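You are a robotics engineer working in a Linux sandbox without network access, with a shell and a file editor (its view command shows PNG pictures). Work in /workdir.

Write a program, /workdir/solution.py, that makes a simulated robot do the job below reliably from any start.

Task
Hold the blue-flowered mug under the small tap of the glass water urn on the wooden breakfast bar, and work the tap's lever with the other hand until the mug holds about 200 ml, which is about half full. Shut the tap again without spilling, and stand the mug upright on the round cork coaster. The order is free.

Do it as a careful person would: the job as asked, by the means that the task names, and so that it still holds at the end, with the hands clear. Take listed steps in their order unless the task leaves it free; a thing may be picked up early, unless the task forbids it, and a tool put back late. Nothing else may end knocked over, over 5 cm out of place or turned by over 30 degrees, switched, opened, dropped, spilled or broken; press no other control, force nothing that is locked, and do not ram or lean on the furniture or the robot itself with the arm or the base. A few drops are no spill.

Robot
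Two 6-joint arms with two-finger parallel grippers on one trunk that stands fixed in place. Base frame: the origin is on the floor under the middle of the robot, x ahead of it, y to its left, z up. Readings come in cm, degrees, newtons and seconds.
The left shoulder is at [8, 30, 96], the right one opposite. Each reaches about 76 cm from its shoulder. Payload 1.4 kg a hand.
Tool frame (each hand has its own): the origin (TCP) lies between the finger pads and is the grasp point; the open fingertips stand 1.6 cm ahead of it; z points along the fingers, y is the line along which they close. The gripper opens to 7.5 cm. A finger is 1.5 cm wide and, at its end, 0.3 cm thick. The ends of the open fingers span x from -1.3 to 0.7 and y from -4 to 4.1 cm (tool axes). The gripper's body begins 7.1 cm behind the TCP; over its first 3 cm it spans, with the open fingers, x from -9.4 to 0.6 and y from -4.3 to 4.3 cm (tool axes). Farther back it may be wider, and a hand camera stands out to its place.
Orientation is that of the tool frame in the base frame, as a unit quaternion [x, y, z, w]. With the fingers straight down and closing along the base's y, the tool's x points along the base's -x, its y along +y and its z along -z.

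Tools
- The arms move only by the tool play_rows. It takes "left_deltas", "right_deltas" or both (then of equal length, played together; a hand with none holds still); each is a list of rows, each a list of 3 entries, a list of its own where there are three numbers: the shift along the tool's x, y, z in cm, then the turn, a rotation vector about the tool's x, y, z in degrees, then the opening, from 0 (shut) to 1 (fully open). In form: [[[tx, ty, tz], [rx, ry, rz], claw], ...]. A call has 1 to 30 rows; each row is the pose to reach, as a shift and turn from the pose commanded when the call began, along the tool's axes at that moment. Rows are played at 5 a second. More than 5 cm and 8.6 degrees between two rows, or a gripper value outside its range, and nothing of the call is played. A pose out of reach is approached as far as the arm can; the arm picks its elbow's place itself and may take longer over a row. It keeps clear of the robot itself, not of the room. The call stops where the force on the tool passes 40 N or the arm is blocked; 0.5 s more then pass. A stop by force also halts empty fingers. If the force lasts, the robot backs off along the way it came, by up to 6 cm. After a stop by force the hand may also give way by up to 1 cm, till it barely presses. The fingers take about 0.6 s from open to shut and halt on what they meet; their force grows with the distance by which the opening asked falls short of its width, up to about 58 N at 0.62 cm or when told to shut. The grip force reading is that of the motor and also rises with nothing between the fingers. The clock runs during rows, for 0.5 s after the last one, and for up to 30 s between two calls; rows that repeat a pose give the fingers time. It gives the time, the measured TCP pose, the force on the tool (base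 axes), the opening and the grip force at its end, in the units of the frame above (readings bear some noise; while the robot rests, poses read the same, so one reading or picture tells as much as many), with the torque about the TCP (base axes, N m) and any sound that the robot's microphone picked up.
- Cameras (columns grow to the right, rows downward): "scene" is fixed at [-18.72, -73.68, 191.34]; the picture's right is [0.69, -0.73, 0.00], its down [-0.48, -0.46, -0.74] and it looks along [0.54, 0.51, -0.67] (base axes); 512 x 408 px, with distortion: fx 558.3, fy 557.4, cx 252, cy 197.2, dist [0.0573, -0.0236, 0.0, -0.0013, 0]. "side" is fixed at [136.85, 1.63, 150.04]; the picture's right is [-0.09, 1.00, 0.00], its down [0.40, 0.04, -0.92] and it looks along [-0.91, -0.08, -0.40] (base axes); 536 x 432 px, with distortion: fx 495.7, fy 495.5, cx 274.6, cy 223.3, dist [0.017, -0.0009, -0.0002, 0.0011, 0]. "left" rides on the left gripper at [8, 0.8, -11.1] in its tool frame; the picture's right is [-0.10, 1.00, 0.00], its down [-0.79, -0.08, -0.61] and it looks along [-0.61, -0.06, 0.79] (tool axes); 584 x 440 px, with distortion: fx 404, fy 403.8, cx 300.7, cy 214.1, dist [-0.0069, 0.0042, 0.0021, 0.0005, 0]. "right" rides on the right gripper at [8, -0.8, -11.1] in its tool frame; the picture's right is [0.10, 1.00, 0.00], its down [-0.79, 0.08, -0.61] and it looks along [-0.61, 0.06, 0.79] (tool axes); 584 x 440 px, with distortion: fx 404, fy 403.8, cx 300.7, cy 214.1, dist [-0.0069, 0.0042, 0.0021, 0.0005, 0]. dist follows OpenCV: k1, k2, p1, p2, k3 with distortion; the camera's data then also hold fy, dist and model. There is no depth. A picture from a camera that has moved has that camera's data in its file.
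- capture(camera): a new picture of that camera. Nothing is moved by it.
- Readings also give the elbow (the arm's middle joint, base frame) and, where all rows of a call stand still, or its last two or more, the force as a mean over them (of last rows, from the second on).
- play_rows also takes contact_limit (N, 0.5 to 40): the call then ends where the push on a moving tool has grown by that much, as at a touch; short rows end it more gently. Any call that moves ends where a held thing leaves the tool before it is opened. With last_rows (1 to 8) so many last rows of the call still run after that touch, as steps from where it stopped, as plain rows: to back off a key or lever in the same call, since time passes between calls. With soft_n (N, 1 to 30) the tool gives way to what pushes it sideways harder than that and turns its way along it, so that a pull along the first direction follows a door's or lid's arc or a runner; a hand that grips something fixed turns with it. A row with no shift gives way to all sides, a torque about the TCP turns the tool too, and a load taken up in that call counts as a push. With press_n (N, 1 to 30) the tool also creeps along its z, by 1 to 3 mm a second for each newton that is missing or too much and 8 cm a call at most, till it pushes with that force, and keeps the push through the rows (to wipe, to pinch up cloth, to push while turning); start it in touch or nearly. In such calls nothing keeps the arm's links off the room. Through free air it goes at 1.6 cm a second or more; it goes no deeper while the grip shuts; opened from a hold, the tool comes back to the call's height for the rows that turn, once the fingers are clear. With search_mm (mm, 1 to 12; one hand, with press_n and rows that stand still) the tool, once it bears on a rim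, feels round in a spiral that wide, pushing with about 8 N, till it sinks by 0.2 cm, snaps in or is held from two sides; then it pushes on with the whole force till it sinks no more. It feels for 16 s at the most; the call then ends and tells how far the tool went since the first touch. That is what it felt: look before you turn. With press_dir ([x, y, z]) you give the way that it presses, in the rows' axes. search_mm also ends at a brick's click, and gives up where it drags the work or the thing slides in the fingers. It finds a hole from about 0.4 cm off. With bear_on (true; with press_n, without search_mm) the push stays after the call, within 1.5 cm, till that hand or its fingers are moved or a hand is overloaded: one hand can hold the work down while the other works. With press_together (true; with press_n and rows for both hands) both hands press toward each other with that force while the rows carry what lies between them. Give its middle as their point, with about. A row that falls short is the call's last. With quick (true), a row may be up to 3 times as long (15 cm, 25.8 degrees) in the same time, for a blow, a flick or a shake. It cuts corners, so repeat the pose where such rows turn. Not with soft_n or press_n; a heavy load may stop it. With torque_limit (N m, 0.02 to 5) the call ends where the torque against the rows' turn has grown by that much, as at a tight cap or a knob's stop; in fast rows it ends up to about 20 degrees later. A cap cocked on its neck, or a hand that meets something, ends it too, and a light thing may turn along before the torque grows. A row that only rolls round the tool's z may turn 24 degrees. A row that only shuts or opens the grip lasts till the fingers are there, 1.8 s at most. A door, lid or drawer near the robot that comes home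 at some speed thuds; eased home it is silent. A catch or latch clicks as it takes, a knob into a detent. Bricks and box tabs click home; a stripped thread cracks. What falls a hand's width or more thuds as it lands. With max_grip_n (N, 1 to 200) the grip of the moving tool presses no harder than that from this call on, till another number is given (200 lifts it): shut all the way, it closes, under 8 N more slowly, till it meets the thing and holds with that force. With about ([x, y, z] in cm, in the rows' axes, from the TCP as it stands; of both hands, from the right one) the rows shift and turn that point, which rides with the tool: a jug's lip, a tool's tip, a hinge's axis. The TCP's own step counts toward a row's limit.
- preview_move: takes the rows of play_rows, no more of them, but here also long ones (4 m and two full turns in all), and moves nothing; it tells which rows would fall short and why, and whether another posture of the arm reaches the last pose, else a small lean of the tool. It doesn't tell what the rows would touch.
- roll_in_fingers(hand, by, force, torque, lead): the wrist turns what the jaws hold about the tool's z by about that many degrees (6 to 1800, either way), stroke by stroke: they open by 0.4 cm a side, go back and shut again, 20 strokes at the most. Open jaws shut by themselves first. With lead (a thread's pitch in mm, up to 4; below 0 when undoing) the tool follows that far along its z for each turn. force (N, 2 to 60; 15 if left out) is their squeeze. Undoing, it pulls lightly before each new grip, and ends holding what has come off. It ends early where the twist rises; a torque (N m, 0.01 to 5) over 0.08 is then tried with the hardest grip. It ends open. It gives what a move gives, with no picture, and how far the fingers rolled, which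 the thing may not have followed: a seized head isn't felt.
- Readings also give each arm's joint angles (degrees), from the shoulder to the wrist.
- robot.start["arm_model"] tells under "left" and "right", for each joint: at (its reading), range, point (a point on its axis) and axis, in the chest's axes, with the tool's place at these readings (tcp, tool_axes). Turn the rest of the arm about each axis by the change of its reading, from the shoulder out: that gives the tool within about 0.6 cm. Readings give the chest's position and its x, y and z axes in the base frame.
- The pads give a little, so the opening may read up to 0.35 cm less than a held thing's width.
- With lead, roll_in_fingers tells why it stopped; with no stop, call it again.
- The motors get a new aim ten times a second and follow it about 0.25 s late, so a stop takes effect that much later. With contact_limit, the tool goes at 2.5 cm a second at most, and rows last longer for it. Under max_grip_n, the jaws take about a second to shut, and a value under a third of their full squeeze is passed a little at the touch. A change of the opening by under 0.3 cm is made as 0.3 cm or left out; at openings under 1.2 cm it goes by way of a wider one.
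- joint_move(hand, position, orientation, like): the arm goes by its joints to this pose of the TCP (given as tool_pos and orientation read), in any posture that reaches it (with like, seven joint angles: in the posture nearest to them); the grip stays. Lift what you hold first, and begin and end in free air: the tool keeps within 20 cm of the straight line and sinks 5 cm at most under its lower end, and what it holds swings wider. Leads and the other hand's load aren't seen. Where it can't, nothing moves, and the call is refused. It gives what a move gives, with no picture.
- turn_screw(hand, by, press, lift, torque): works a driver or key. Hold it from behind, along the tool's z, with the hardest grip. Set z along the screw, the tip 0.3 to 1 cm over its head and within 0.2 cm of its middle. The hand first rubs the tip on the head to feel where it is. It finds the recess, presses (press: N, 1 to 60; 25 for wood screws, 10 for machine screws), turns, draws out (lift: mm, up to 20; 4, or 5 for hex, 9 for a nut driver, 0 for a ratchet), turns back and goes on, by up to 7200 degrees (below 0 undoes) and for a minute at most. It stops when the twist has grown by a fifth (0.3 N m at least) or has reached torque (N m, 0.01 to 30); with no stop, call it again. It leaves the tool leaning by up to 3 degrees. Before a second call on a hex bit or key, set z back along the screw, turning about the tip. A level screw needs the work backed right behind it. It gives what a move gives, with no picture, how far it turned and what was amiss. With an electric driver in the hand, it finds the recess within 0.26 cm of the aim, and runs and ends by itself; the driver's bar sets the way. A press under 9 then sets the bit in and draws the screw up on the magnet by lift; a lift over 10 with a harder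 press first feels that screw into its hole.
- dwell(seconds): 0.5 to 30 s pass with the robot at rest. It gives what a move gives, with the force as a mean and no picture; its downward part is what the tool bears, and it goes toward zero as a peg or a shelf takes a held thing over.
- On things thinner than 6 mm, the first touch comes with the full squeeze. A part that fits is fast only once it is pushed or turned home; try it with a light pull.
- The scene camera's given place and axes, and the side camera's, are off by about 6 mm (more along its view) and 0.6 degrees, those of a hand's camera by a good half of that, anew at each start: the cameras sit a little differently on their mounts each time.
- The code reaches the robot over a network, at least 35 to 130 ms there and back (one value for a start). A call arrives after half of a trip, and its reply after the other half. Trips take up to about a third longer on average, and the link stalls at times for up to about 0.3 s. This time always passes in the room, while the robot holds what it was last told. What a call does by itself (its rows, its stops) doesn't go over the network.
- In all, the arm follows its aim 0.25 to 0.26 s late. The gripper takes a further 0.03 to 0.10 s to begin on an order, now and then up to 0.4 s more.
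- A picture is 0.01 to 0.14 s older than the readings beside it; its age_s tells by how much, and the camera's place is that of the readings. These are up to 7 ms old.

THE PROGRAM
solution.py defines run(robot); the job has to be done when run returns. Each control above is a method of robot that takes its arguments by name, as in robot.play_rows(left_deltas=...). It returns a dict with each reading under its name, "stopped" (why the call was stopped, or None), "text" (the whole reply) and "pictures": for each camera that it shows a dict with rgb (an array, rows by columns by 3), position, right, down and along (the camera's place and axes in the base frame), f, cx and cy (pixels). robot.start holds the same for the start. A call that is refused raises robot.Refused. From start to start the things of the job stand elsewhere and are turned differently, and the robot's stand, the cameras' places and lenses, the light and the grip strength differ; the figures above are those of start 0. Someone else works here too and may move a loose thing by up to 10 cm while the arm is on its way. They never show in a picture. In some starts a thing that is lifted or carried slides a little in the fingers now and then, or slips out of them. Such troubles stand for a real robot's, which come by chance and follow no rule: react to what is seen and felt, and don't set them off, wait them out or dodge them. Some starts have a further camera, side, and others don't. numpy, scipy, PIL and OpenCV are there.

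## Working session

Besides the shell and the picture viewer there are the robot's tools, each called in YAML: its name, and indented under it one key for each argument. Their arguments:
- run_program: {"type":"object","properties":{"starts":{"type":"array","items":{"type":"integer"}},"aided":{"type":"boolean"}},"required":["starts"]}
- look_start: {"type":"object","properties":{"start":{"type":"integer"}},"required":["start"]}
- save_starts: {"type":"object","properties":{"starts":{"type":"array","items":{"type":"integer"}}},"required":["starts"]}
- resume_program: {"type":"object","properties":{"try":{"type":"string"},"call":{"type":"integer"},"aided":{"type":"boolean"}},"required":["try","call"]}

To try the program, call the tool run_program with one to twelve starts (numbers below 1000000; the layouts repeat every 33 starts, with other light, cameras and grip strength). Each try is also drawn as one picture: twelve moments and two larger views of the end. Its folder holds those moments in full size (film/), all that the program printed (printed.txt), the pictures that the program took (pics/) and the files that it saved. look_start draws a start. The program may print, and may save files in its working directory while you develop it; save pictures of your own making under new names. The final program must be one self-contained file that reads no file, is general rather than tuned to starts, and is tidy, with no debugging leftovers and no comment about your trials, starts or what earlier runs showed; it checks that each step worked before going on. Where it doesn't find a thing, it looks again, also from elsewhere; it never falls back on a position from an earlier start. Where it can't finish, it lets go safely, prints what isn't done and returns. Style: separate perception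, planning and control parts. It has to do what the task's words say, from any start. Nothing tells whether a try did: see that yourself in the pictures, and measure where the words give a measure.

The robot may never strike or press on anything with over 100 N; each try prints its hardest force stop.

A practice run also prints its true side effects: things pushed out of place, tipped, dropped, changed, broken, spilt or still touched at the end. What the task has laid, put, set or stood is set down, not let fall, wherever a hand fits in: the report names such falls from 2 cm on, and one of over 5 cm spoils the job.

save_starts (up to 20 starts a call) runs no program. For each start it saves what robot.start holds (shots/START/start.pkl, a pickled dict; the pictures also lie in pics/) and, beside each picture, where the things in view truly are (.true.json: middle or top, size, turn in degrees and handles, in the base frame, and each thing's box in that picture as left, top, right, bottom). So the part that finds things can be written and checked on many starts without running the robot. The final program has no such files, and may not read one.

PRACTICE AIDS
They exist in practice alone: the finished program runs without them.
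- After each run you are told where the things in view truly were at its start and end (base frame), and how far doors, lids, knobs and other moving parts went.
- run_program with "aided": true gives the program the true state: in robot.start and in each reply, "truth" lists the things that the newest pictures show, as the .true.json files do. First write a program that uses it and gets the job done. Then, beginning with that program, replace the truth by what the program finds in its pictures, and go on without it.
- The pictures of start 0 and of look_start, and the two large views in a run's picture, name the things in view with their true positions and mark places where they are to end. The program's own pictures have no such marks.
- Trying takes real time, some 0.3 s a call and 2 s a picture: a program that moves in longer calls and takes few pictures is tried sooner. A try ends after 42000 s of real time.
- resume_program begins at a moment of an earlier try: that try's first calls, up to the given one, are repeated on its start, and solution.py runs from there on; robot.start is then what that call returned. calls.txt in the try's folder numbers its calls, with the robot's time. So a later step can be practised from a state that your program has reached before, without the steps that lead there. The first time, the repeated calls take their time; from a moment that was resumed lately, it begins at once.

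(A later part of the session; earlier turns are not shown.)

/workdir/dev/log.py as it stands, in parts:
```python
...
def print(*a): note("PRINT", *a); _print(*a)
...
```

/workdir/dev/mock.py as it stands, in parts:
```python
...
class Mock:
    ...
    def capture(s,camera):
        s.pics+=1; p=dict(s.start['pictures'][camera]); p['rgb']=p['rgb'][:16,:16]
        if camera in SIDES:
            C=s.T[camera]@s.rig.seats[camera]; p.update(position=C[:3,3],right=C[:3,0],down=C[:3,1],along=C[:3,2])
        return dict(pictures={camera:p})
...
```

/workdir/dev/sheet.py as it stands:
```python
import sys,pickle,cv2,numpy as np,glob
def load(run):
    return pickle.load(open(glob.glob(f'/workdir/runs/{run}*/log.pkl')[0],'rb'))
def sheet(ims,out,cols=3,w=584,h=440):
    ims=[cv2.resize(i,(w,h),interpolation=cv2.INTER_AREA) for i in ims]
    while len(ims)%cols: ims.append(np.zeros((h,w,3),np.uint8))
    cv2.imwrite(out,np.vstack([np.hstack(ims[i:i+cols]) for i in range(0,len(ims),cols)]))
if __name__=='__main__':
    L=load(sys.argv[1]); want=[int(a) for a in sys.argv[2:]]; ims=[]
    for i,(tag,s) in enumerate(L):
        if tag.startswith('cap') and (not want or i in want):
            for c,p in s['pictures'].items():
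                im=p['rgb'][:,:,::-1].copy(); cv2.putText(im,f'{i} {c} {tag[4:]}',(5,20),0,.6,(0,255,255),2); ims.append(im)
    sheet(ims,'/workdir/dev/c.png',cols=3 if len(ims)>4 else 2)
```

View /workdir/dev/c.png

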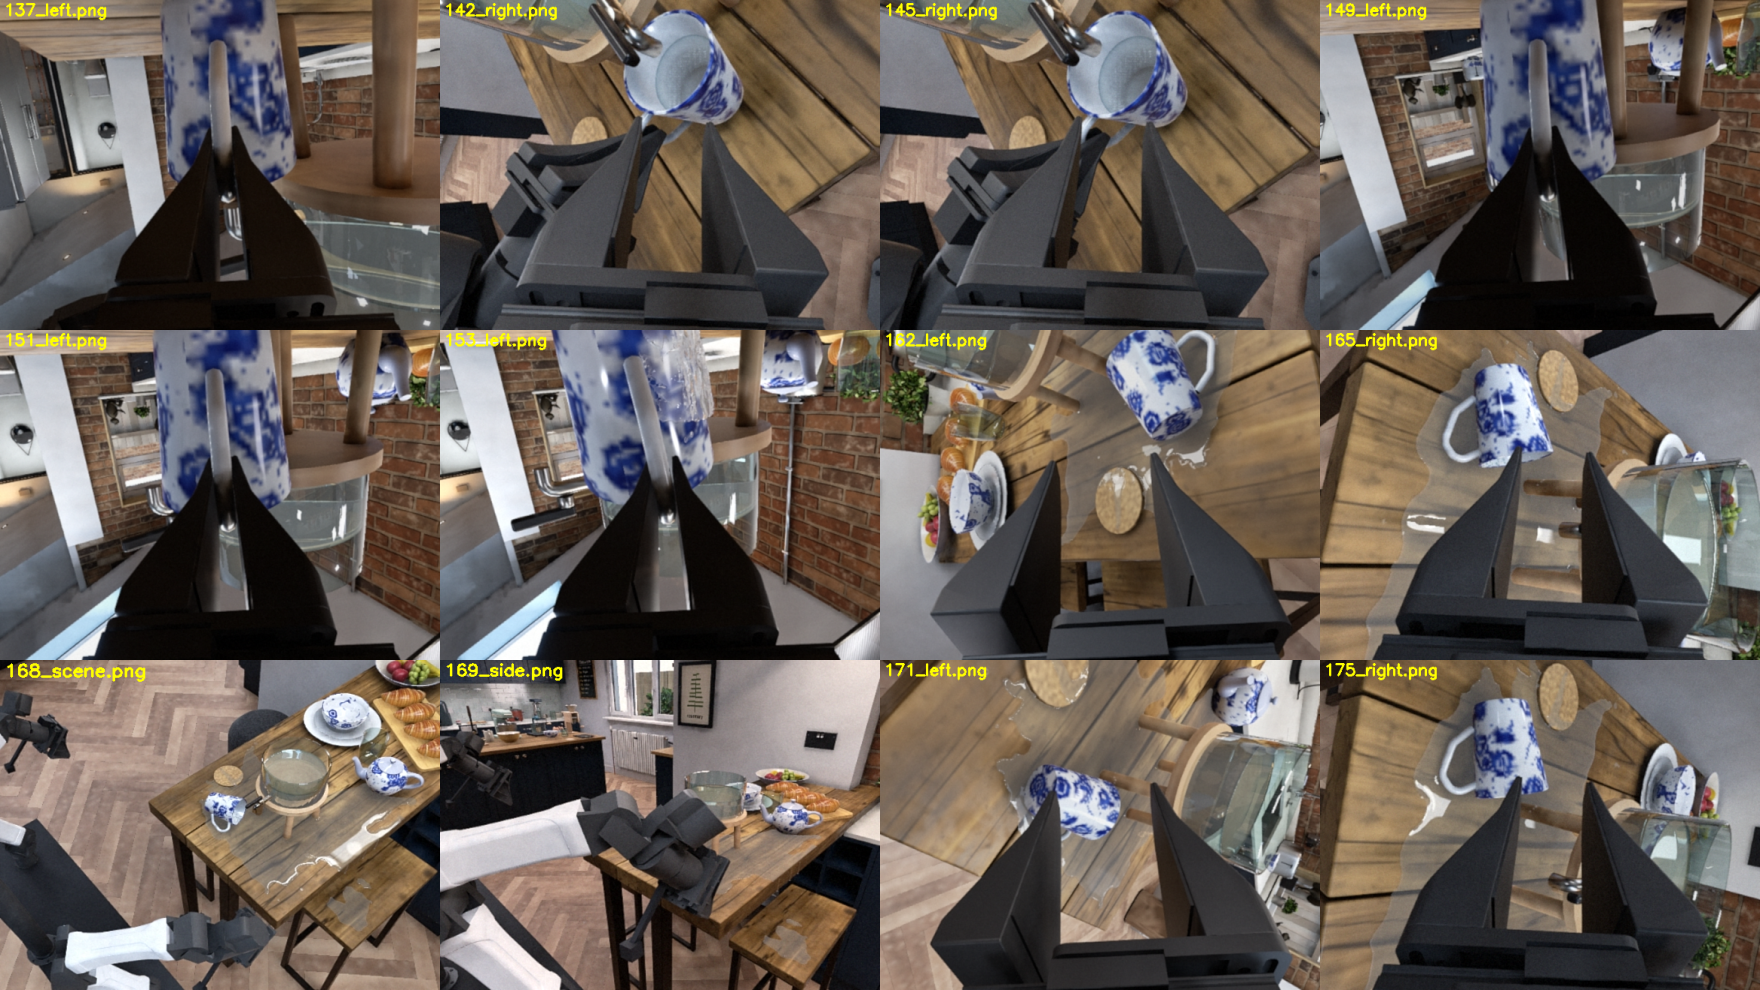

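```bash
cd /workdir && python3 - <<'EOF'
import sys,glob,cv2,json,numpy as np
sys.path.insert(0,'dev')
from sheet import sheet
d='runs/037_start330/pics/'
ims=[]
for n in ['137_left','149_left','151_left','153_left']:
    im=cv2.imread(d+n+'.png'); cv2.putText(im,n,(5,20),0,.7,(0,255,255),2); ims.append(im)
    j=json.load(open(d+n+'.json')); print(n,j['position'],j['right'],j['along'],j['age_s'])
sheet(ims,'dev/c.png',cols=2,w=876,h=660)
EOF
cat dev/mk.sh; cat dev/log.py; cat dev/o.sh; cat dev/raw.py
```

```text
137_left [51.64, 7.14, 101.22] [0.9582, 0.2834, 0.0401] [0.2647, -0.9308, 0.2521] 0.019
149_left [48.61, 10.18, 101.08] [0.8404, 0.5391, 0.0555] [0.4918, -0.8017, 0.3397] 0.023
151_left [51.15, 12.91, 101.37] [0.8765, 0.4803, 0.0313] [0.4413, -0.8279, 0.3462] 0.026
153_left [54.69, 16.3, 102.85] [0.8703, 0.4909, 0.0405] [0.4463, -0.8208, 0.3565] 0.04
#!/bin/bash
cd /workdir; cat src/*.py dev/log.py "$@" > solution.py; python3 -m py_compile solution.py


import pickle, time, traceback
np.set_printoptions(precision=2, suppress=True, linewidth=200, legacy="1.25")
_OUT = open("out.txt", "w"); _R = []
def note(*a):
    _OUT.write(" ".join(str(x) for x in a) + "\n"); _OUT.flush()
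class Rec:
    def __init__(self, robot):
        self._r = robot; self.start = robot.start; self.Refused = robot.Refused; self.log = [("start", robot.start)]; self.clock = 0; self.marks = []
        self.truth = {t["name"]: t for t in robot.start.get("truth") or []}; self.fresh = set()
    def __getattr__(self, name):
        def call(**kw):
            s = dict(getattr(self._r, name)(**kw)); s["_kw"] = kw
            self.log.append(("cap:" if name == "capture" else name, s)); self.clock = s.get("clock", self.clock)
            self.fresh = {t["name"] for t in s.get("truth") or []}
            self.truth.update({t["name"]: t for t in s.get("truth") or []})
            if s.get("stopped"): note("STOP", len(self.log) - 1, s["stopped"])
            snd = [f"{k}: {v}" for k, v in s.items() if "sound" in k or "hear" in k or "out of reach" in k]
            if snd: note("SOUND", len(self.log) - 1, snd)
            return s
        return call
def _truths():
    r = _R[0]; out = ""
    if "floral mug" in r.fresh:
        t = r.truth["floral mug"]; out += f" TRUE mug {np.array(t['centre']) - 2.0 * level(t['yaw']) - (0, 0, 5)} yaw {t['yaw']} tilt {t.get('tilt')}"
    if "water filter urn tap" in r.fresh: out += f" lever {r.truth['water filter urn tap']['now']}"
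    return out
def _wrap(cls, name, after=None):
    f = getattr(cls, name)
    def g(self, *a, **k):
        r = _R[0]
        if not after: note(f"#{len(r.log) - 1} [{r.clock:.1f}] {name}", *[x for x in a if isinstance(x, (str, float, Grip))])
        out = f(self, *a, **k)
        if after: note(f"  #{len(r.log) - 1} [{r.clock:.1f}] {name}", after(self, out, *a, **k))
        return out
    setattr(cls, name, g)
def _pm(m): return f"{m[:3, 3]} yaw {bearing(m[:3, 0]):.0f} tilt {np.degrees(np.arccos(min(1, m[2, 2]))):.1f}"
for _n in ("pick_up", "carry_along", "set_down", "stand_on_coaster", "find_mug_again"): _wrap(Carrier, _n)
for _n in ("inspect", "take_lever", "pour", "shut"): _wrap(Filler, _n)
def _look(b, v, name):
    r = _R[0]; r.marks.append((len(r.log) - 1, name, v.pose.copy(), None if b.scene is None else (b.scene.mug.copy(), b.scene.coaster.copy(), b.scene.urn.copy()), {s: h.balls for s, h in b.hands.items()}))
    return name + (_truths() if b.scene else "")
_wrap(Body, "look", _look)
_wrap(Carrier, "sight", lambda c, o, *a, **k: _pm(c.scene.mug))
_wrap(Carrier, "check_hold", lambda c, o: _pm(c.scene.mug) + f" floor {c.floor:.2f} in hand {(c.grip.tool() @ c.in_hand)[:3, 3]} {rotvec((c.grip.tool() @ c.in_hand)[:3, :3])}")
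_wrap(Carrier, "coaster_in", lambda c, o, v: f"{o} mug {c.scene.mug[:3, 3]} TRUE {_R[0].truth.get('cork coaster', {}).get('centre')}")
_wrap(Hand, "reach", lambda h, o, goal, **k: f"{h.side} err {h.pose[:3, 3] - goal[:3, 3]} {apart(h.pose, goal)[1]:.1f} trim {h.trim}")
_wrap(Hand, "fingers", lambda h, o, x: f"{h.side} {x} gap {o} F {h.body.reading[h.side + '_contact_force']} off {h.pose[:3, 3] - h.goal[:3, 3]}")
_wrap(Filler, "swing", lambda f, o, a, b, n: f"{a:.1f} -> {b:.1f} got {f.heading():.1f} T {f.body.reading[f.hand.side + '_ft_torque']} F {f.body.reading[f.hand.side + '_contact_force']}")
_wrap(Filler, "inspect", lambda f, o: f"{o} expected {f.carrier.water:.0f} dose {f.dose:.0f} urn {_pm(f.urn)}")
_wrap(Rig, "calibrate", lambda r, o, *a: f"{o} {[r.arms[s].offsets for s in SIDES]}")
_B = []
_wrap(Body, "__init__", lambda b, o, r: _B.append(b))
_print = print
def print(*a): note("PRINT", *a); _print(*a)
_run = run
def run(robot):
    r = Rec(robot); _R[:] = [r]
    try:
        _run(r)
    except Exception:
        note(traceback.format_exc()); raise
    finally:
        b = _B[0]
        note("END", r.clock, len(r.log), sum(t == "cap:" for t, _ in r.log))
        pickle.dump(r.log, open("log.pkl", "wb"))
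        pickle.dump(dict(off={s: b.rig.arms[s].offsets for s in SIDES}, mounts=b.rig.mounts, marks=r.marks, bar=b.scene and b.scene.bar.pose), open("rig.pkl", "wb"))
#!/bin/bash
# dev/o.sh run [from [count]] : compact log after the survey
sed -n '/station (/,$p' /workdir/runs/$1*/out.txt | grep -v "look scene\|look side\|^left_\|^right_\|^chest\|look left$\|look right$\|fit_mug \['s\|__init__\| reach " | sed 's/  */ /g; s/TRUE mug/T/; s/ lever -\?0.0$//; s/\[ /[/g; s/Grip(side=//; s/floor [0-9.]* //' | cut -c1-170 | tail -n +${2:-1} | head -${3:-400}
import sys; sys.path.insert(0,'/workdir/dev')
from sheet import load
import numpy as np
np.set_printoptions(precision=2,suppress=True,linewidth=200,legacy="1.25")
L=load(sys.argv[1]); side=sys.argv[2]
for i in range(int(sys.argv[3]),min(len(L),int(sys.argv[4])+1)):
    t,s=L[i]; kw=s.get('_kw',{})
    m=[x for x in s.get('truth') or [] if x['name']=='floral mug']
    ms=f"MUG {m[0]['centre']} yaw {m[0]['yaw']} tilt {m[0]['tilt']} foot {m[0]['foot_top_z']}" if m else ''
    if t.startswith('cap'): print(i,'cap',kw.get('camera'),ms); continue
    d=kw.get(side+'_deltas')
    print(i,t,s.get('clock'),'rows',len(d) if d else None,'pos',s[side+'_tool_pos'],'gap',s[side+'_finger_gap'],'gf',s[side+'_grasp_force'],'F',s[side+'_contact_force'],(s['stopped'] or '')[:60],[k for k in s if 'sound' in k or 'hear' in k],ms)
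```

View /workdir/dev/c.png

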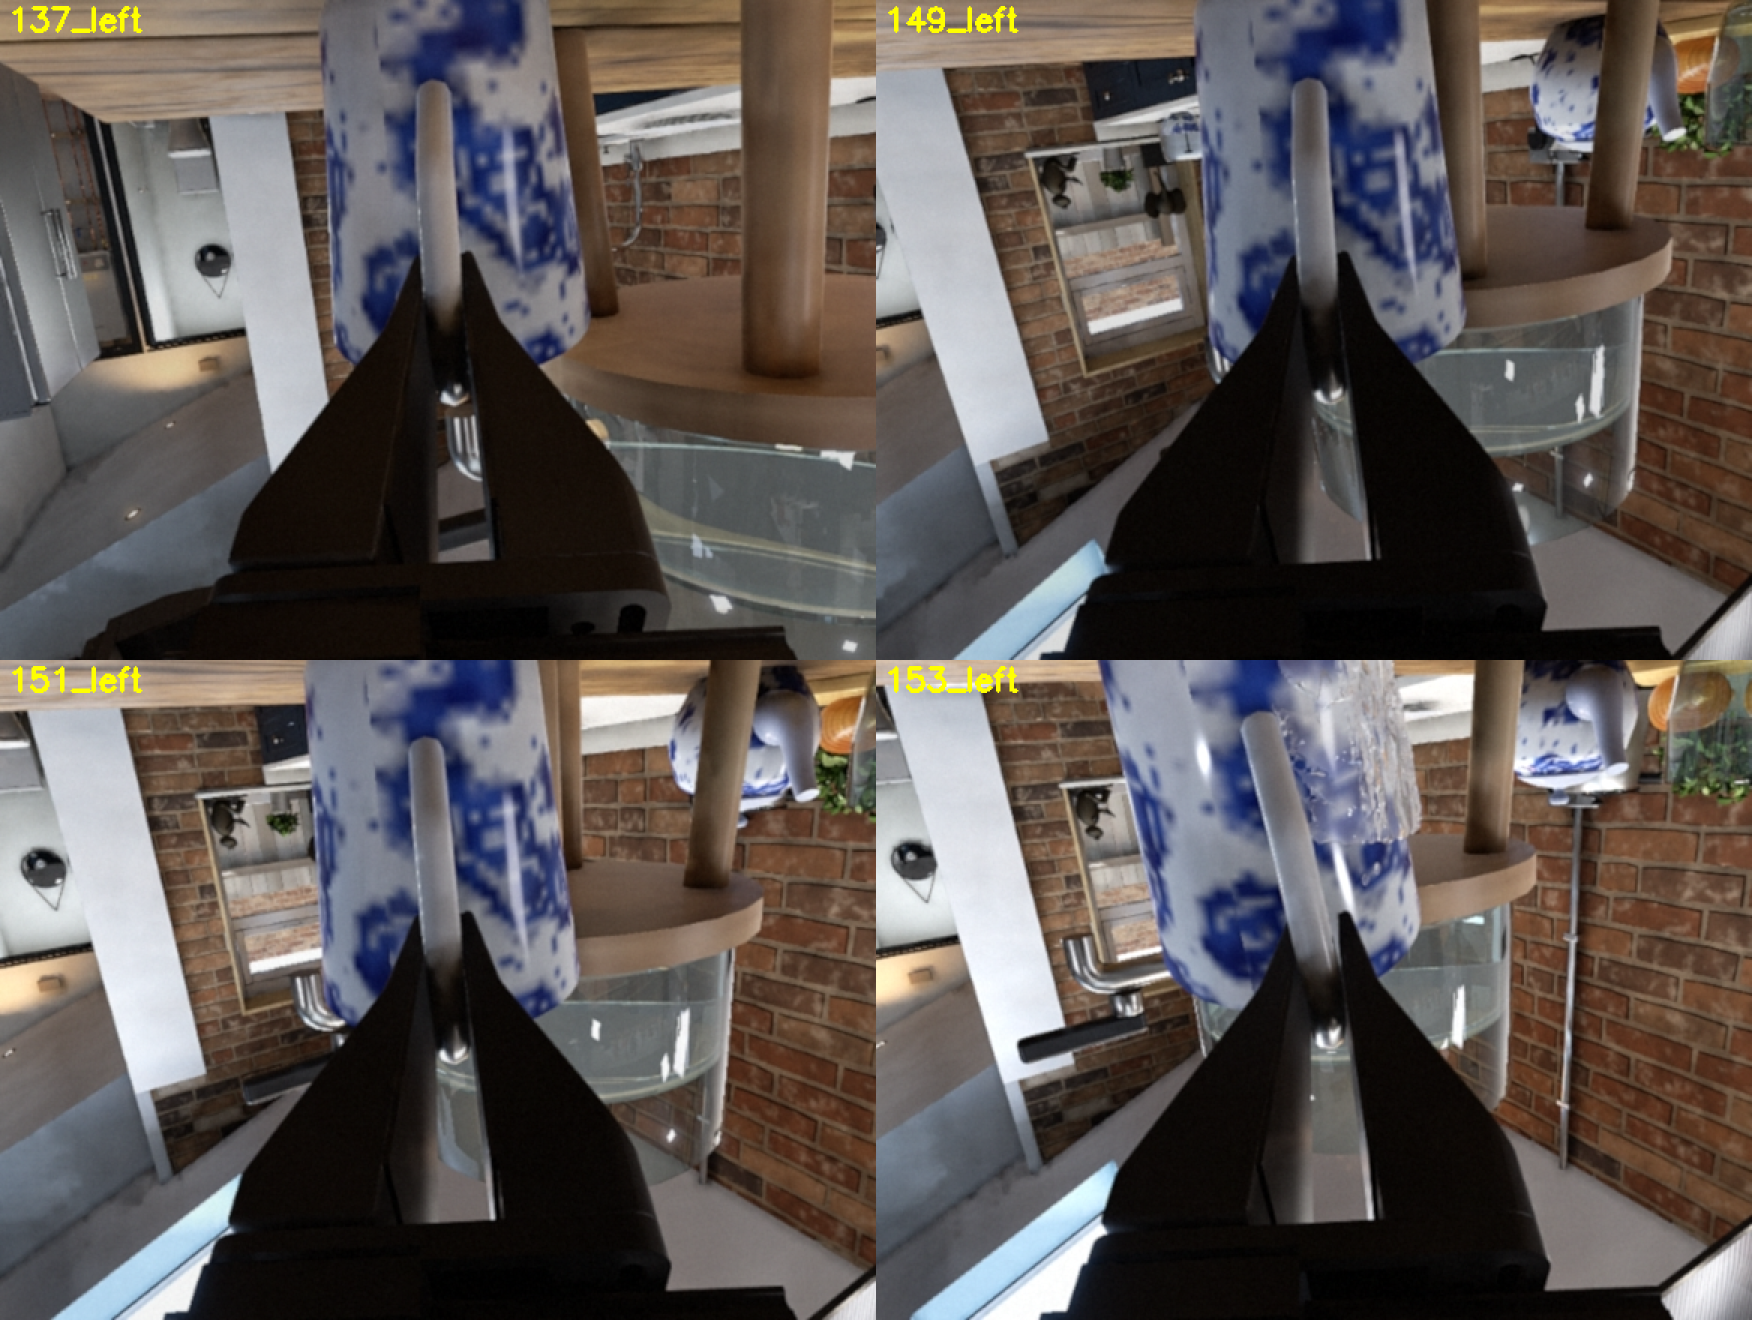

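```bash
cd /workdir && cp solution.py dev/solution_037.py && cat > solution.py <<'EOF'
def show(tag, s):
    keys = [k for k in s if k.startswith("left_") or k in ("clock", "stopped") or "sound" in k or "hear" in k]
    print(tag, {k: s[k] for k in keys if "elbow" not in k})
    for t in s.get("truth") or []:
        if t["name"] == "floral mug":
            print("   MUG", {k: v for k, v in t.items() if k in ("centre", "yaw", "tilt", "foot_top_z")})
def run(robot):
    show("start", robot.start)
    print(robot.start.get("text", "")[:1200])
    for k in range(3):
        show("scene", robot.capture(camera="scene"))
        show("left", robot.capture(camera="left"))
        show("dwell", robot.dwell(seconds=0.6))
EOF
```

```text
(no output)
```

resume_program:
  try: "runs/037_start330"
  call: 129
  aided: true

```text
start 330: the program ran to its end; ended at 216 s after 9 calls; force stops 0; side effects: mug tipped; spilled 67 ml or g; mug is still touched; something was spilt; picture: runs/038_start330/film.png
truly, at the start (base frame, cm): floral mug middle [62.4, -31.7, 100.0], turned 22.0 degrees; cork coaster middle [69.8, 10.4, 95.3], turned -142.0 degrees; water filter urn tap middle [57.9, -13.4, 113.1], turned to 0.0 degrees (shut 0.0, open 80.0)
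truly, at the end (base frame, cm): floral mug middle [63.1, 4.9, 102.5], turned 129.0 degrees; cork coaster middle [69.8, 10.4, 95.3], turned -142.0 degrees; water filter urn tap middle [57.9, -13.3, 113.1], turned to 0.0 degrees (shut 0.0, open 80.0); water filter urn middle [69.5, -13.4, 107.5], turned -91.0 degrees
truly, parts that move: water filter urn tap turns from 0 (shut) to 80 (open) degrees: 0 at the start, 0 to 35.4 on the way, 0 at the end
-0.042, 0.934, -0.014, 0.355]
right_contact_force: [0.7, -0.8, 0.9]
right_ft_torque: [-0.07, -0.01, -0.01]
right_finger_gap: 2.97
right_grasp_force: 0.0
right_joint angles: [-33.3, -22.1, 0.0, 102.4, 63.3, 68.4, -31.3]
right_elbow: [-0.6, -25.59, 120.51]
left joints allow a turn about the tool's z of: [100.0, -130.0]
chest position: [-0.0, -0.0, 96.01]
chest axes: [[1.0, 0.0, 0.0], [0.0, 1.0, 0.0], [0.0, 0.0, 1.0]]
scene {'stopped': None}
   MUG {'centre': [62.3, 0.4, 103.5], 'yaw': 111.0, 'tilt': 23, 'foot_top_z': [96.1, 110.9]}
left {'stopped': None}
   MUG {'centre': [63.0, 1.1, 103.2], 'yaw': 117.0, 'tilt': 26, 'foot_top_z': [95.8, 110.6]}
dwell {'stopped': None, 'clock': 213.2, 'left_tool_pos': [62.14, 5.95, 107.49], 'left_orientation': [0.367, 0.713, -0.286, 0.524], 'left_contact_force': [-9.7, 2.3, -6.5], 'left_mean force': [-9.99, 2.43, -6.36], 'left_ft_torque': [0.04, 0.16, -0.05], 'left_finger_gap': 0.77, 'left_grasp_force': 57.7, 'left_joint angles': [13.9, 35.7, 0.0, 64.0, 12.2, 50.1, -13.1]}
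   MUG {'centre': [63.1, 4.9, 102.4], 'yaw': 129.0, 'tilt': 54, 'foot_top_z': [94.3, 110.6]}
scene {'stopped': None}
   MUG {'centre': [63.1, 4.9, 102.4], 'yaw': 129.0, 'tilt': 54, 'foot_top_z': [94.3, 110.6]}
left {'stopped': None}
   MUG {'centre': [63.1, 4.9, 102.4], 'yaw': 129.0, 'tilt': 54, 'foot_top_z': [94.3, 110.6]}
dwell {'stopped': None, 'clock': 214.4, 'left_tool_pos': [62.17, 5.94, 107.52], 'left_orientation': [0.367, 0.713, -0.286, 0.525], 'left_contact_force': [-9.6, 2.0, -6.1], 'left_mean force': [-9.89, 2.35, -6.1], 'left_ft_torque': [0.06, 0.18, -0.07], 'left_finger_gap': 0.77, 'left_grasp_force': 58.1, 'left_joint angles': [13.9, 35.7, 0.0, 64.0, 12.1, 50.1, -13.1]}
   MUG {'centre': [63.1, 4.9, 102.5], 'yaw': 129.0, 'tilt': 54, 'foot_top_z': [94.4, 110.6]}
scene {'stopped': None}
   MUG {'centre': [63.1, 4.9, 102.5], 'yaw': 129.0, 'tilt': 54, 'foot_top_z': [94.4, 110.6]}
left {'stopped': None}
   MUG {'centre': [63.1, 4.9, 102.5], 'yaw': 129.0, 'tilt': 54, 'foot_top_z': [94.4, 110.6]}
dwell {'stopped': None, 'clock': 215.7, 'left_tool_pos': [62.19, 5.94, 107.54], 'left_orientation': [0.367, 0.713, -0.286, 0.525], 'left_contact_force': [-9.9, 2.7, -5.7], 'left_mean force': [-9.74, 2.47, -6.07], 'left_ft_torque': [0.03, 0.17, -0.06], 'left_finger_gap': 0.77, 'left_grasp_force': 58.4, 'left_joint angles': [13.9, 35.7, 0.0, 64.0, 12.0, 50.1, -13.0]}
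   MUG {'centre': [63.1, 4.9, 102.5], 'yaw': 129.0, 'tilt': 54, 'foot_top_z': [94.4, 110.6]}
```

```bash
cd /workdir && cp solution.py dev/diag.py && head -c 3000 runs/038_start330/printed.txt; ls runs/038_start330/pics | grep png
```

```text
start {'stopped': None, 'clock': 211.9, 'left_tool_pos': [60.67, 4.6, 107.45], 'left_orientation': [0.384, 0.703, -0.317, 0.507], 'left_contact_force': [-14.5, 3.4, -7.6], 'left_ft_torque': [0.24, 0.06, -0.25], 'left_finger_gap': 0.86, 'left_grasp_force': 57.4, 'left_joint angles': [14.6, 35.5, 0.0, 64.1, 13.6, 46.4, -13.1]}
   MUG {'centre': [62.0, 0.0, 103.6], 'yaw': 109.0, 'tilt': 23, 'foot_top_z': [96.2, 111.0]}
clock: 211.9
left_tool_pos: [60.67, 4.6, 107.45]
left_orientation: [0.384, 0.703, -0.317, 0.507]
left_contact_force: [-14.5, 3.4, -7.6]
left_ft_torque: [0.24, 0.06, -0.25]
left_finger_gap: 0.86
left_grasp_force: 57.4
left_joint angles: [14.6, 35.5, 0.0, 64.1, 13.6, 46.4, -13.1]
left_elbow: [22.81, 25.6, 117.51]
right_tool_pos: [30.14, -41.1, 109.22]
right_orientation: [-0.042, 0.934, -0.014, 0.355]
right_contact_force: [0.7, -0.8, 0.9]
right_ft_torque: [-0.07, -0.01, -0.01]
right_finger_gap: 2.97
right_grasp_force: 0.0
right_joint angles: [-33.3, -22.1, 0.0, 102.4, 63.3, 68.4, -31.3]
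right_elbow: [-0.6, -25.59, 120.51]
left joints allow a turn about the tool's z of: [100.0, -130.0]
chest position: [-0.0, -0.0, 96.01]
chest axes: [[1.0, 0.0, 0.0], [0.0, 1.0, 0.0], [0.0, 0.0, 1.0]]
scene {'stopped': None}
   MUG {'centre': [62.3, 0.4, 103.5], 'yaw': 111.0, 'tilt': 23, 'foot_top_z': [96.1, 110.9]}
left {'stopped': None}
   MUG {'centre': [63.0, 1.1, 103.2], 'yaw': 117.0, 'tilt': 26, 'foot_top_z': [95.8, 110.6]}
dwell {'stopped': None, 'clock': 213.2, 'left_tool_pos': [62.14, 5.95, 107.49], 'left_orientation': [0.367, 0.713, -0.286, 0.524], 'left_contact_force': [-9.7, 2.3, -6.5], 'left_mean force': [-9.99, 2.43, -6.36], 'left_ft_torque': [0.04, 0.16, -0.05], 'left_finger_gap': 0.77, 'left_grasp_force': 57.7, 'left_joint angles': [13.9, 35.7, 0.0, 64.0, 12.2, 50.1, -13.1]}
   MUG {'centre': [63.1, 4.9, 102.4], 'yaw': 129.0, 'tilt': 54, 'foot_top_z': [94.3, 110.6]}
scene {'stopped': None}
   MUG {'centre': [63.1, 4.9, 102.4], 'yaw': 129.0, 'tilt': 54, 'foot_top_z': [94.3, 110.6]}
left {'stopped': None}
   MUG {'centre': [63.1, 4.9, 102.4], 'yaw': 129.0, 'tilt': 54, 'foot_top_z': [94.3, 110.6]}
dwell {'stopped': None, 'clock': 214.4, 'left_tool_pos': [62.17, 5.94, 107.52], 'left_orientation': [0.367, 0.713, -0.286, 0.525], 'left_contact_force': [-9.6, 2.0, -6.1], 'left_mean force': [-9.89, 2.35, -6.1], 'left_ft_torque': [0.06, 0.18, -0.07], 'left_finger_gap': 0.77, 'left_grasp_force': 58.1, 'left_joint angles': [13.9, 35.7, 0.0, 64.0, 12.1, 50.1, -13.1]}
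   MUG {'centre': [63.1, 4.9, 102.5], 'yaw': 129.0, 'tilt': 54, 'foot_top_z': [94.4, 110.6]}
scene {'stopped': None}
   MUG {'centre': [63.1, 4.9, 102.5], 'yaw': 129.0, 'tilt': 54, 'foot_top_z': [94.4, 110.6]}
left {'stopped': None}
   MUG {'centre': [63.1, 4.9, 102.5], 'yaw': 129.0, 'tilt': 54, 'foot_top_z': [94.4, 110.6]}
dwell {'stopped': None, 'clock': 215.7, 'left_tool_pos': [62.19, 5.94, 107.54], 'left_orientation': [0.367, 0.713, -0.286, 0.525], 'left_contact_force': [-9.9, 2.7, -5.7155_scene.png
156_left.png
158_scene.png
159_left.png
161_scene.png
162_left.png
```

```bash
cd /workdir && python3 - <<'EOF'
import sys,glob,cv2,json,numpy as np
sys.path.insert(0,'dev')
from sheet import sheet
d='runs/038_start330/pics/'
ims=[]
for n in ['155_scene','156_left','158_scene','159_left']:
    im=cv2.imread(d+n+'.png')
    if 'scene' in n: im=cv2.resize(im[60:240,170:410],None,fx=3,fy=3,interpolation=cv2.INTER_CUBIC)
    cv2.putText(im,n,(5,20),0,.7,(0,255,255),2); ims.append(im)
sheet(ims,'dev/c.png',cols=2,w=760,h=570)
EOF
```

```text
(no output)
```

View /workdir/dev/c.png

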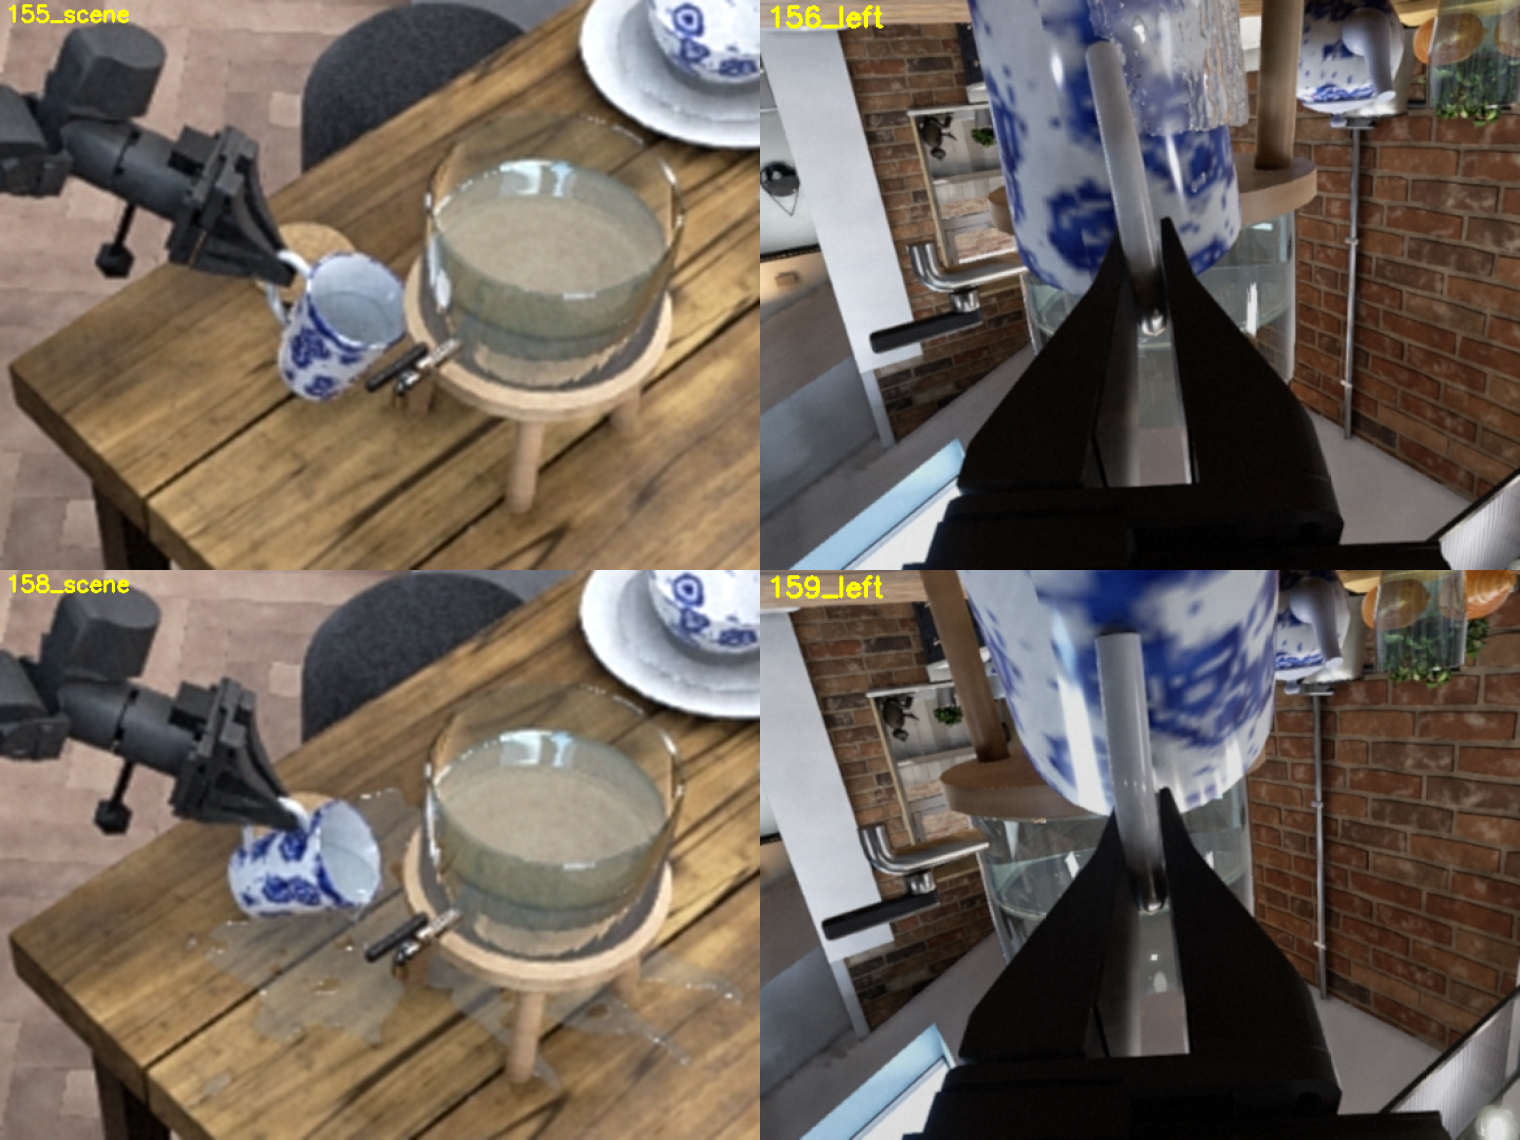

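```bash
cd /workdir && bash dev/mk.sh && wc -l solution.py
```

```text
1899 solution.py
```

resume_program:
  try: "runs/037_start330"
  call: 0
  aided: true

```text
refused: call: 1 to 536 in that try
```

run_program:
  starts: [330]
  aided: true

```text
start 330: the program ran to its end; ended at 233 s after 138 calls; force stops 0; side effects: none; picture: runs/039_start330/film.png
truly, at the start (base frame, cm): floral mug middle [62.4, -31.7, 100.0], turned 22.0 degrees; cork coaster middle [69.8, 10.4, 95.3], turned -142.0 degrees; water filter urn tap middle [57.9, -13.4, 113.1], turned to 0.0 degrees (shut 0.0, open 80.0)
truly, at the end (base frame, cm): floral mug middle [68.0, 11.2, 100.7], turned 139.0 degrees; cork coaster middle [69.8, 10.4, 95.3], turned -142.0 degrees; water filter urn tap middle [57.9, -13.3, 113.1], turned to -0.0 degrees (shut 0.0, open 80.0)
truly, parts that move: water filter urn tap turns from 0 (shut) to 80 (open) degrees: 0 at the start, 0 to 34.9 on the way, -0 at the end
The mug stands on the coaster with about 201 ml of water.
```

```bash
cd /workdir && cp dev/solution_037.py solution.py && bash dev/o.sh 039 | tail -75; cd dev; python3 raw.py 039 left 112 138
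```

```text
 #85 [127.0] check_hold [57.66 -12.13 96.36] yaw 111 tilt 0.1 in hand [0.57 -0.11 -0.44] [-0.16 -3.15 0.57]
 #86 [129.1] swing 0.0 -> 35.0 got 34.4 T [-0.06, -0.03, -0.28] F [-5.6, -0.1, 0.2]
#88 [137.2] shut -0.2859259901650262 0.3585852988097713
 #89 [139.0] swing 34.6 -> -2.1 got -1.5 T [0.2, 0.29, 0.4] F [-3.8, -3.7, -0.1]
 #90 [139.9] swing -1.5 -> -3.3 got -2.0 T [0.33, -0.14, 0.66] F [-5.6, -6.5, -1.1]
 #91 [141.1] fingers right 3.0 gap 2.98 F [-2.6, -2.3, -1.5] off [-0.15 0.31 -0.03]
#92 [142.6] inspect
 #93 [142.6] look left T [57.68 -13.48 96.6 ] yaw 110.0 tilt 1
 pattern [0.09 0.48 -0.03 0.02 -0. -0.01] 0.98 833
 #93 [142.6] check_hold [57.67 -12. 96.4 ] yaw 111 tilt 0.3 in hand [0.64 -0.09 -0.5 ] [-0.09 -3.63 0.5 ]
 #95 [148.2] look right T [57.68 -13.48 96.6 ] yaw 110.0 tilt 1
 fit_urn ['right'] [-1.16 0.02 0.32 0.05] 0.69 90
 fit_mug ['right'] [-2.35 0.03 -1.31 -0.69 1.16] 0.95 77 1.0 48.0
 lever 8 0.98 1.08
 water [(3.65, 0.15)] lowest [1.75]
 #95 [148.2] inspect (0, 98.63494600626964) expected 97 dose 313 urn [61.17 -12.86 95.17] yaw 179 tilt 0.0
#95 [148.2] pour 101.36505399373036
#95 [148.2] take_lever
 #97 [154.0] look right T [57.68 -13.38 96.7 ] yaw 110.0 tilt 1
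 fit_urn ['right'] [0.2 -0.28 -0.14 -0.07] 0.82 80
 #100 [158.2] fingers right 0.0 gap 0.77 F [-4.4, -2.1, -0.7] off [-0.04 -0. 0.09]
 #101 [158.2] look left T [57.68 -13.38 96.7 ] yaw 110.0 tilt 1
 pattern [-0.09 -0.51 -0.05 -0. -0. -0.02] 0.98 833
 #101 [158.2] check_hold [57.69 -12.06 96.56] yaw 111 tilt 0.4 in hand [0.59 -0.1 -0.44] [-0.09 -3.12 0.6 ]
 #102 [160.4] swing 0.0 -> 35.0 got 34.9 T [0.27, -0.37, -0.25] F [-6.1, 0.9, 0.0]
#104 [168.5] shut 0.03525395915124818 0.1270193022850492
 #105 [170.2] swing 34.9 -> -1.6 got -0.6 T [0.22, 0.28, 0.6] F [0.3, -3.7, 1.4]
 #106 [171.6] fingers right 3.0 gap 2.97 F [-1.5, -1.9, -0.5] off [-0.22 0.12 0.08]
#107 [173.2] inspect
 #108 [173.2] look left T [57.75 -13.49 97. ] yaw 109.0 tilt 2
 pattern [0.04 -0.01 -0.06 0.02 -0. -0.02] 0.98 833
 #108 [173.2] check_hold [57.71 -12.01 96.76] yaw 110 tilt 0.8 in hand [0.61 -0.08 -0.45] [-0.02 -3.11 0.59]
 #110 [178.8] look right T [57.65 -13.49 97. ] yaw 109.0 tilt 2
 fit_urn ['right'] [-0.46 0.3 0.16 0.04] 0.7 90
 fit_mug ['right'] [-2.33 -0.34 -1.37 -0.72 1.11] 0.94 78 1.0 48.0
 lever 8 0.96 1.12
 water [(2.0, 0.04), (6.3, 0.26)] lowest [1.75]
 #110 [178.8] inspect (0, 201.18108692836776) expected 197 dose 626 urn [61.15 -12.85 95.15] yaw 179 tilt 0.0
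#111 [183.9] stand_on_coaster
 legs 84 [('l', 65, 0, 180, [70.0, 12.0], 140)]
#111 [183.9] carry_along
 #113 [187.2] look left T [57.88 -8.98 96.1 ] yaw 110.0 tilt 1
 pattern [0.14 0.43 -0.01 -0. -0.01 -0.01] 0.98 833
 #113 [187.2] check_hold [57.74 -7.39 95.84] yaw 111 tilt 1.3 in hand [0.67 -0.05 -0.48] [0.05 -3.53 0.47]
 #115 [189.9] look left T [60.37 -4.85 96.4 ] yaw 119.0 tilt 1
 pattern [-0.35 0.07 -0. -0.01 -0. -0.01] 0.98 833
 #115 [189.9] check_hold [60.21 -3.33 96.15] yaw 121 tilt 0.5 in hand [0.69 -0.1 -0.48] [-0.09 -3.61 0.79]
 #117 [192.6] look left T [64.02 -1.46 96.9 ] yaw 124.0 tilt 1
 pattern [-0.03 -0.46 0.08 0. 0. -0.01] 0.98 833
 #117 [192.6] check_hold [63.88 0.04 96.5 ] yaw 125 tilt 0.5 in hand [0.64 -0.11 -0.43] [-0.17 -3.15 0.79]
 #119 [195.2] look left T [66.66 3.25 96.2 ] yaw 129.0 tilt 1
 pattern [-0.22 0.26 -0.17 0. 0.01 0.02] 0.97 833
 #119 [195.2] check_hold [66.3 4.71 95.95] yaw 131 tilt 1.2 in hand [0.66 -0.14 -0.47] [-0.1 -3.41 1.06]
 #121 [197.4] look left T [68.39 6.66 96.6 ] yaw 134.0 tilt 0
 pattern [0.5 -0.35 -0.01 -0.01 -0.01 0. ] 0.96 833
 #121 [197.4] check_hold [67.94 8.03 96.31] yaw 135 tilt 0.7 in hand [0.6 -0.06 -0.43] [0.1 -3.06 0.61]
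 #123 [199.7] look left T [70.21 10.29 97.2 ] yaw 139.0 tilt 1
 pattern [-0.3 -0.03 0.05 0. 0.01 -0.02] 0.94 833
 #123 [199.7] check_hold [69.71 11.67 96.91] yaw 141 tilt 0.3 in hand [0.62 -0.11 -0.42] [-0.06 -3.03 0.86]
 #126 [206.9] look right T [70.31 10.29 97.8 ] yaw 139.0 tilt 1
 fit_mug ['right'] [-0.9 -0.66 -1.94 -0.34 1.15] 0.74 80 1.0 48.0
 fit_coaster ['right'] [-0.68 -0.31 0.07] 1.0 43
 #126 [206.9] coaster_in [69.13 11.24 95.69] mug [69.88 11.55 97.45] TRUE [69.8, 10.4, 95.3]
 #128 [213.2] look left T [70.31 10.29 97.7 ] yaw 139.0 tilt 1
 pattern [-0.08 0.15 -0.18 0. 0. -0.01] 0.94 833
 #128 [213.2] check_hold [69.85 11.65 97.35] yaw 140 tilt 0.1 in hand [0.64 -0.11 -0.43] [0.07 -3.18 1.01]
#131 [216.3] set_down
 #134 [221.1] fingers left 4.4 gap 4.42 F [0.5, -0.5, 1.3] off [0.08 -0.24 0.16]
 #137 [228.6] look left T [69.51 9.89 95.7 ] yaw 139.0 tilt 0
 fit_mug ['left'] [-1.26 2.45 0.13 0.23 0.91] 0.89 88 1.0 48.0
 fit_coaster ['left'] [0.06 0.55 0.08] 0.95 38
 #137 [228.6] coaster_in [69.19 11.78 95.69] mug [69.13 11.24 95.62] TRUE [69.8, 10.4, 95.3]
#137 [228.6] set_down
PRINT The mug stands on the coaster with about 201 ml of water.
END 233.1 139 57
112 play_rows 187.2 rows 10 pos [55.24, -2.03, 103.55] gap 0.72 gf 58.6 F [13.2, -6.3, -2.2]  [] MUG [57.2, -7.1, 101.1] yaw 110.0 tilt 1 foot [96.0, 106.2]
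113 cap left MUG [57.2, -7.1, 101.1] yaw 110.0 tilt 1 foot [96.0, 106.2]
114 play_rows 189.9 rows 10 pos [56.75, 1.53, 103.76] gap 0.72 gf 57.6 F [11.8, -3.1, -1.3]  [] MUG [59.4, -3.1, 101.4] yaw 119.0 tilt 1 foot [96.3, 106.5]
115 cap left MUG [59.4, -3.1, 101.4] yaw 119.0 tilt 1 foot [96.3, 106.5]
116 play_rows 192.6 rows 10 pos [59.92, 4.64, 104.01] gap 0.72 gf 58.3 F [-7.6, 1.3, -6.1]  [] MUG [62.9, 0.2, 101.9] yaw 124.0 tilt 1 foot [96.7, 107.1]
117 cap left MUG [62.9, 0.2, 101.9] yaw 124.0 tilt 1 foot [96.7, 107.1]
118 play_rows 195.2 rows 10 pos [62.13, 8.85, 103.64] gap 0.72 gf 57.7 F [5.0, -1.3, -3.7]  [] MUG [65.4, 4.8, 101.2] yaw 129.0 tilt 1 foot [96.1, 106.3]
119 cap left MUG [65.4, 4.8, 101.2] yaw 129.0 tilt 1 foot [96.1, 106.3]
120 play_rows 197.4 rows 8 pos [63.44, 11.94, 103.92] gap 0.72 gf 57.8 F [-1.7, -0.7, -5.6]  [] MUG [67.0, 8.1, 101.6] yaw 134.0 tilt 0 foot [96.6, 106.7]
121 cap left MUG [67.0, 8.1, 101.6] yaw 134.0 tilt 0 foot [96.6, 106.7]
122 play_rows 199.7 rows 8 pos [64.82, 15.05, 104.49] gap 0.72 gf 58.4 F [-0.9, -0.7, -4.8]  [] MUG [68.7, 11.6, 102.2] yaw 139.0 tilt 1 foot [97.1, 107.3]
123 cap left MUG [68.7, 11.6, 102.2] yaw 139.0 tilt 1 foot [97.1, 107.3]
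124 play_rows 200.7 rows 2 pos [64.96, 15.0, 105.0] gap 0.72 gf 58.0 F [2.5, -0.3, -1.5]  [] MUG [68.8, 11.6, 102.8] yaw 139.0 tilt 1 foot [97.7, 108.0]
125 play_rows 206.9 rows None pos [64.95, 15.05, 104.96] gap 0.72 gf 57.9 F [1.0, 0.1, -3.5]  [] MUG [68.8, 11.6, 102.8] yaw 139.0 tilt 1 foot [97.6, 107.9]
126 cap right MUG [68.8, 11.6, 102.8] yaw 139.0 tilt 1 foot [97.6, 107.9]
127 play_rows 213.2 rows None pos [64.95, 15.06, 104.91] gap 0.72 gf 57.5 F [-0.3, -0.6, -3.3]  [] MUG [68.8, 11.6, 102.7] yaw 139.0 tilt 1 foot [97.6, 107.9]
128 cap left MUG [68.8, 11.6, 102.7] yaw 139.0 tilt 1 foot [97.6, 107.9]
129 play_rows 214.4 rows 3 pos [64.22, 14.42, 104.11] gap 0.72 gf 57.9 F [6.6, -0.3, -2.5]  [] MUG [68.1, 11.3, 101.8] yaw 139.0 tilt 0 foot [96.7, 106.8]
130 play_rows 215.3 rows 2 pos [64.15, 14.69, 105.35] gap 0.72 gf 58.3 F [6.6, 0.0, -3.2]  [] MUG [68.1, 11.5, 103.1] yaw 140.0 tilt 2 foot [97.9, 108.3]
131 play_rows 216.3 rows 2 pos [64.12, 14.67, 104.91] gap 0.72 gf 58.2 F [-5.4, 0.8, -4.1]  [] MUG [68.0, 11.3, 102.8] yaw 139.0 tilt 1 foot [97.6, 108.0]
132 play_rows 218.3 rows 7 pos [64.09, 14.47, 103.38] gap 0.72 gf 58.3 F [0.2, -0.1, -2.3]  [] MUG [68.0, 11.2, 101.3] yaw 139.0 tilt 1 foot [96.1, 106.5]
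133 play_rows 220.0 rows 6 pos [63.97, 14.48, 102.64] gap 0.72 gf 57.5 F [3.7, 0.5, 1.3]  [] MUG [67.9, 11.2, 100.7] yaw 139.0 tilt 1 foot [95.6, 105.9]
134 play_rows 221.1 rows 2 pos [63.98, 14.51, 102.62] gap 4.42 gf 0.0 F [0.5, -0.5, 1.3]  [] MUG [68.0, 11.2, 100.7] yaw 139.0 tilt 0 foot [95.7, 105.7]
135 play_rows 223.7 rows 10 pos [57.09, 20.48, 105.1] gap 4.42 gf 0.1 F [7.6, 0.1, 2.2]  [] MUG [68.0, 11.2, 100.7] yaw 139.0 tilt 0 foot [95.7, 105.7]
136 play_rows 228.6 rows 21 pos [54.44, 17.99, 112.75] gap 4.42 gf 0.1 F [1.2, 0.4, -0.6]  [] MUG [68.0, 11.2, 100.7] yaw 139.0 tilt 0 foot [95.7, 105.7]
137 cap left MUG [68.0, 11.2, 100.7] yaw 139.0 tilt 0 foot [95.7, 105.7]
138 play_rows 233.1 rows 18 pos [31.63, 40.18, 110.09] gap 4.42 gf 0.0 F [1.2, 1.8, 3.3]  [] MUG [68.0, 11.2, 100.7] yaw 139.0 tilt 0 foot [95.7, 105.7]
```

```bash
cd /workdir && cp dev/diag.py solution.py && echo ok
```

```text
ok
```

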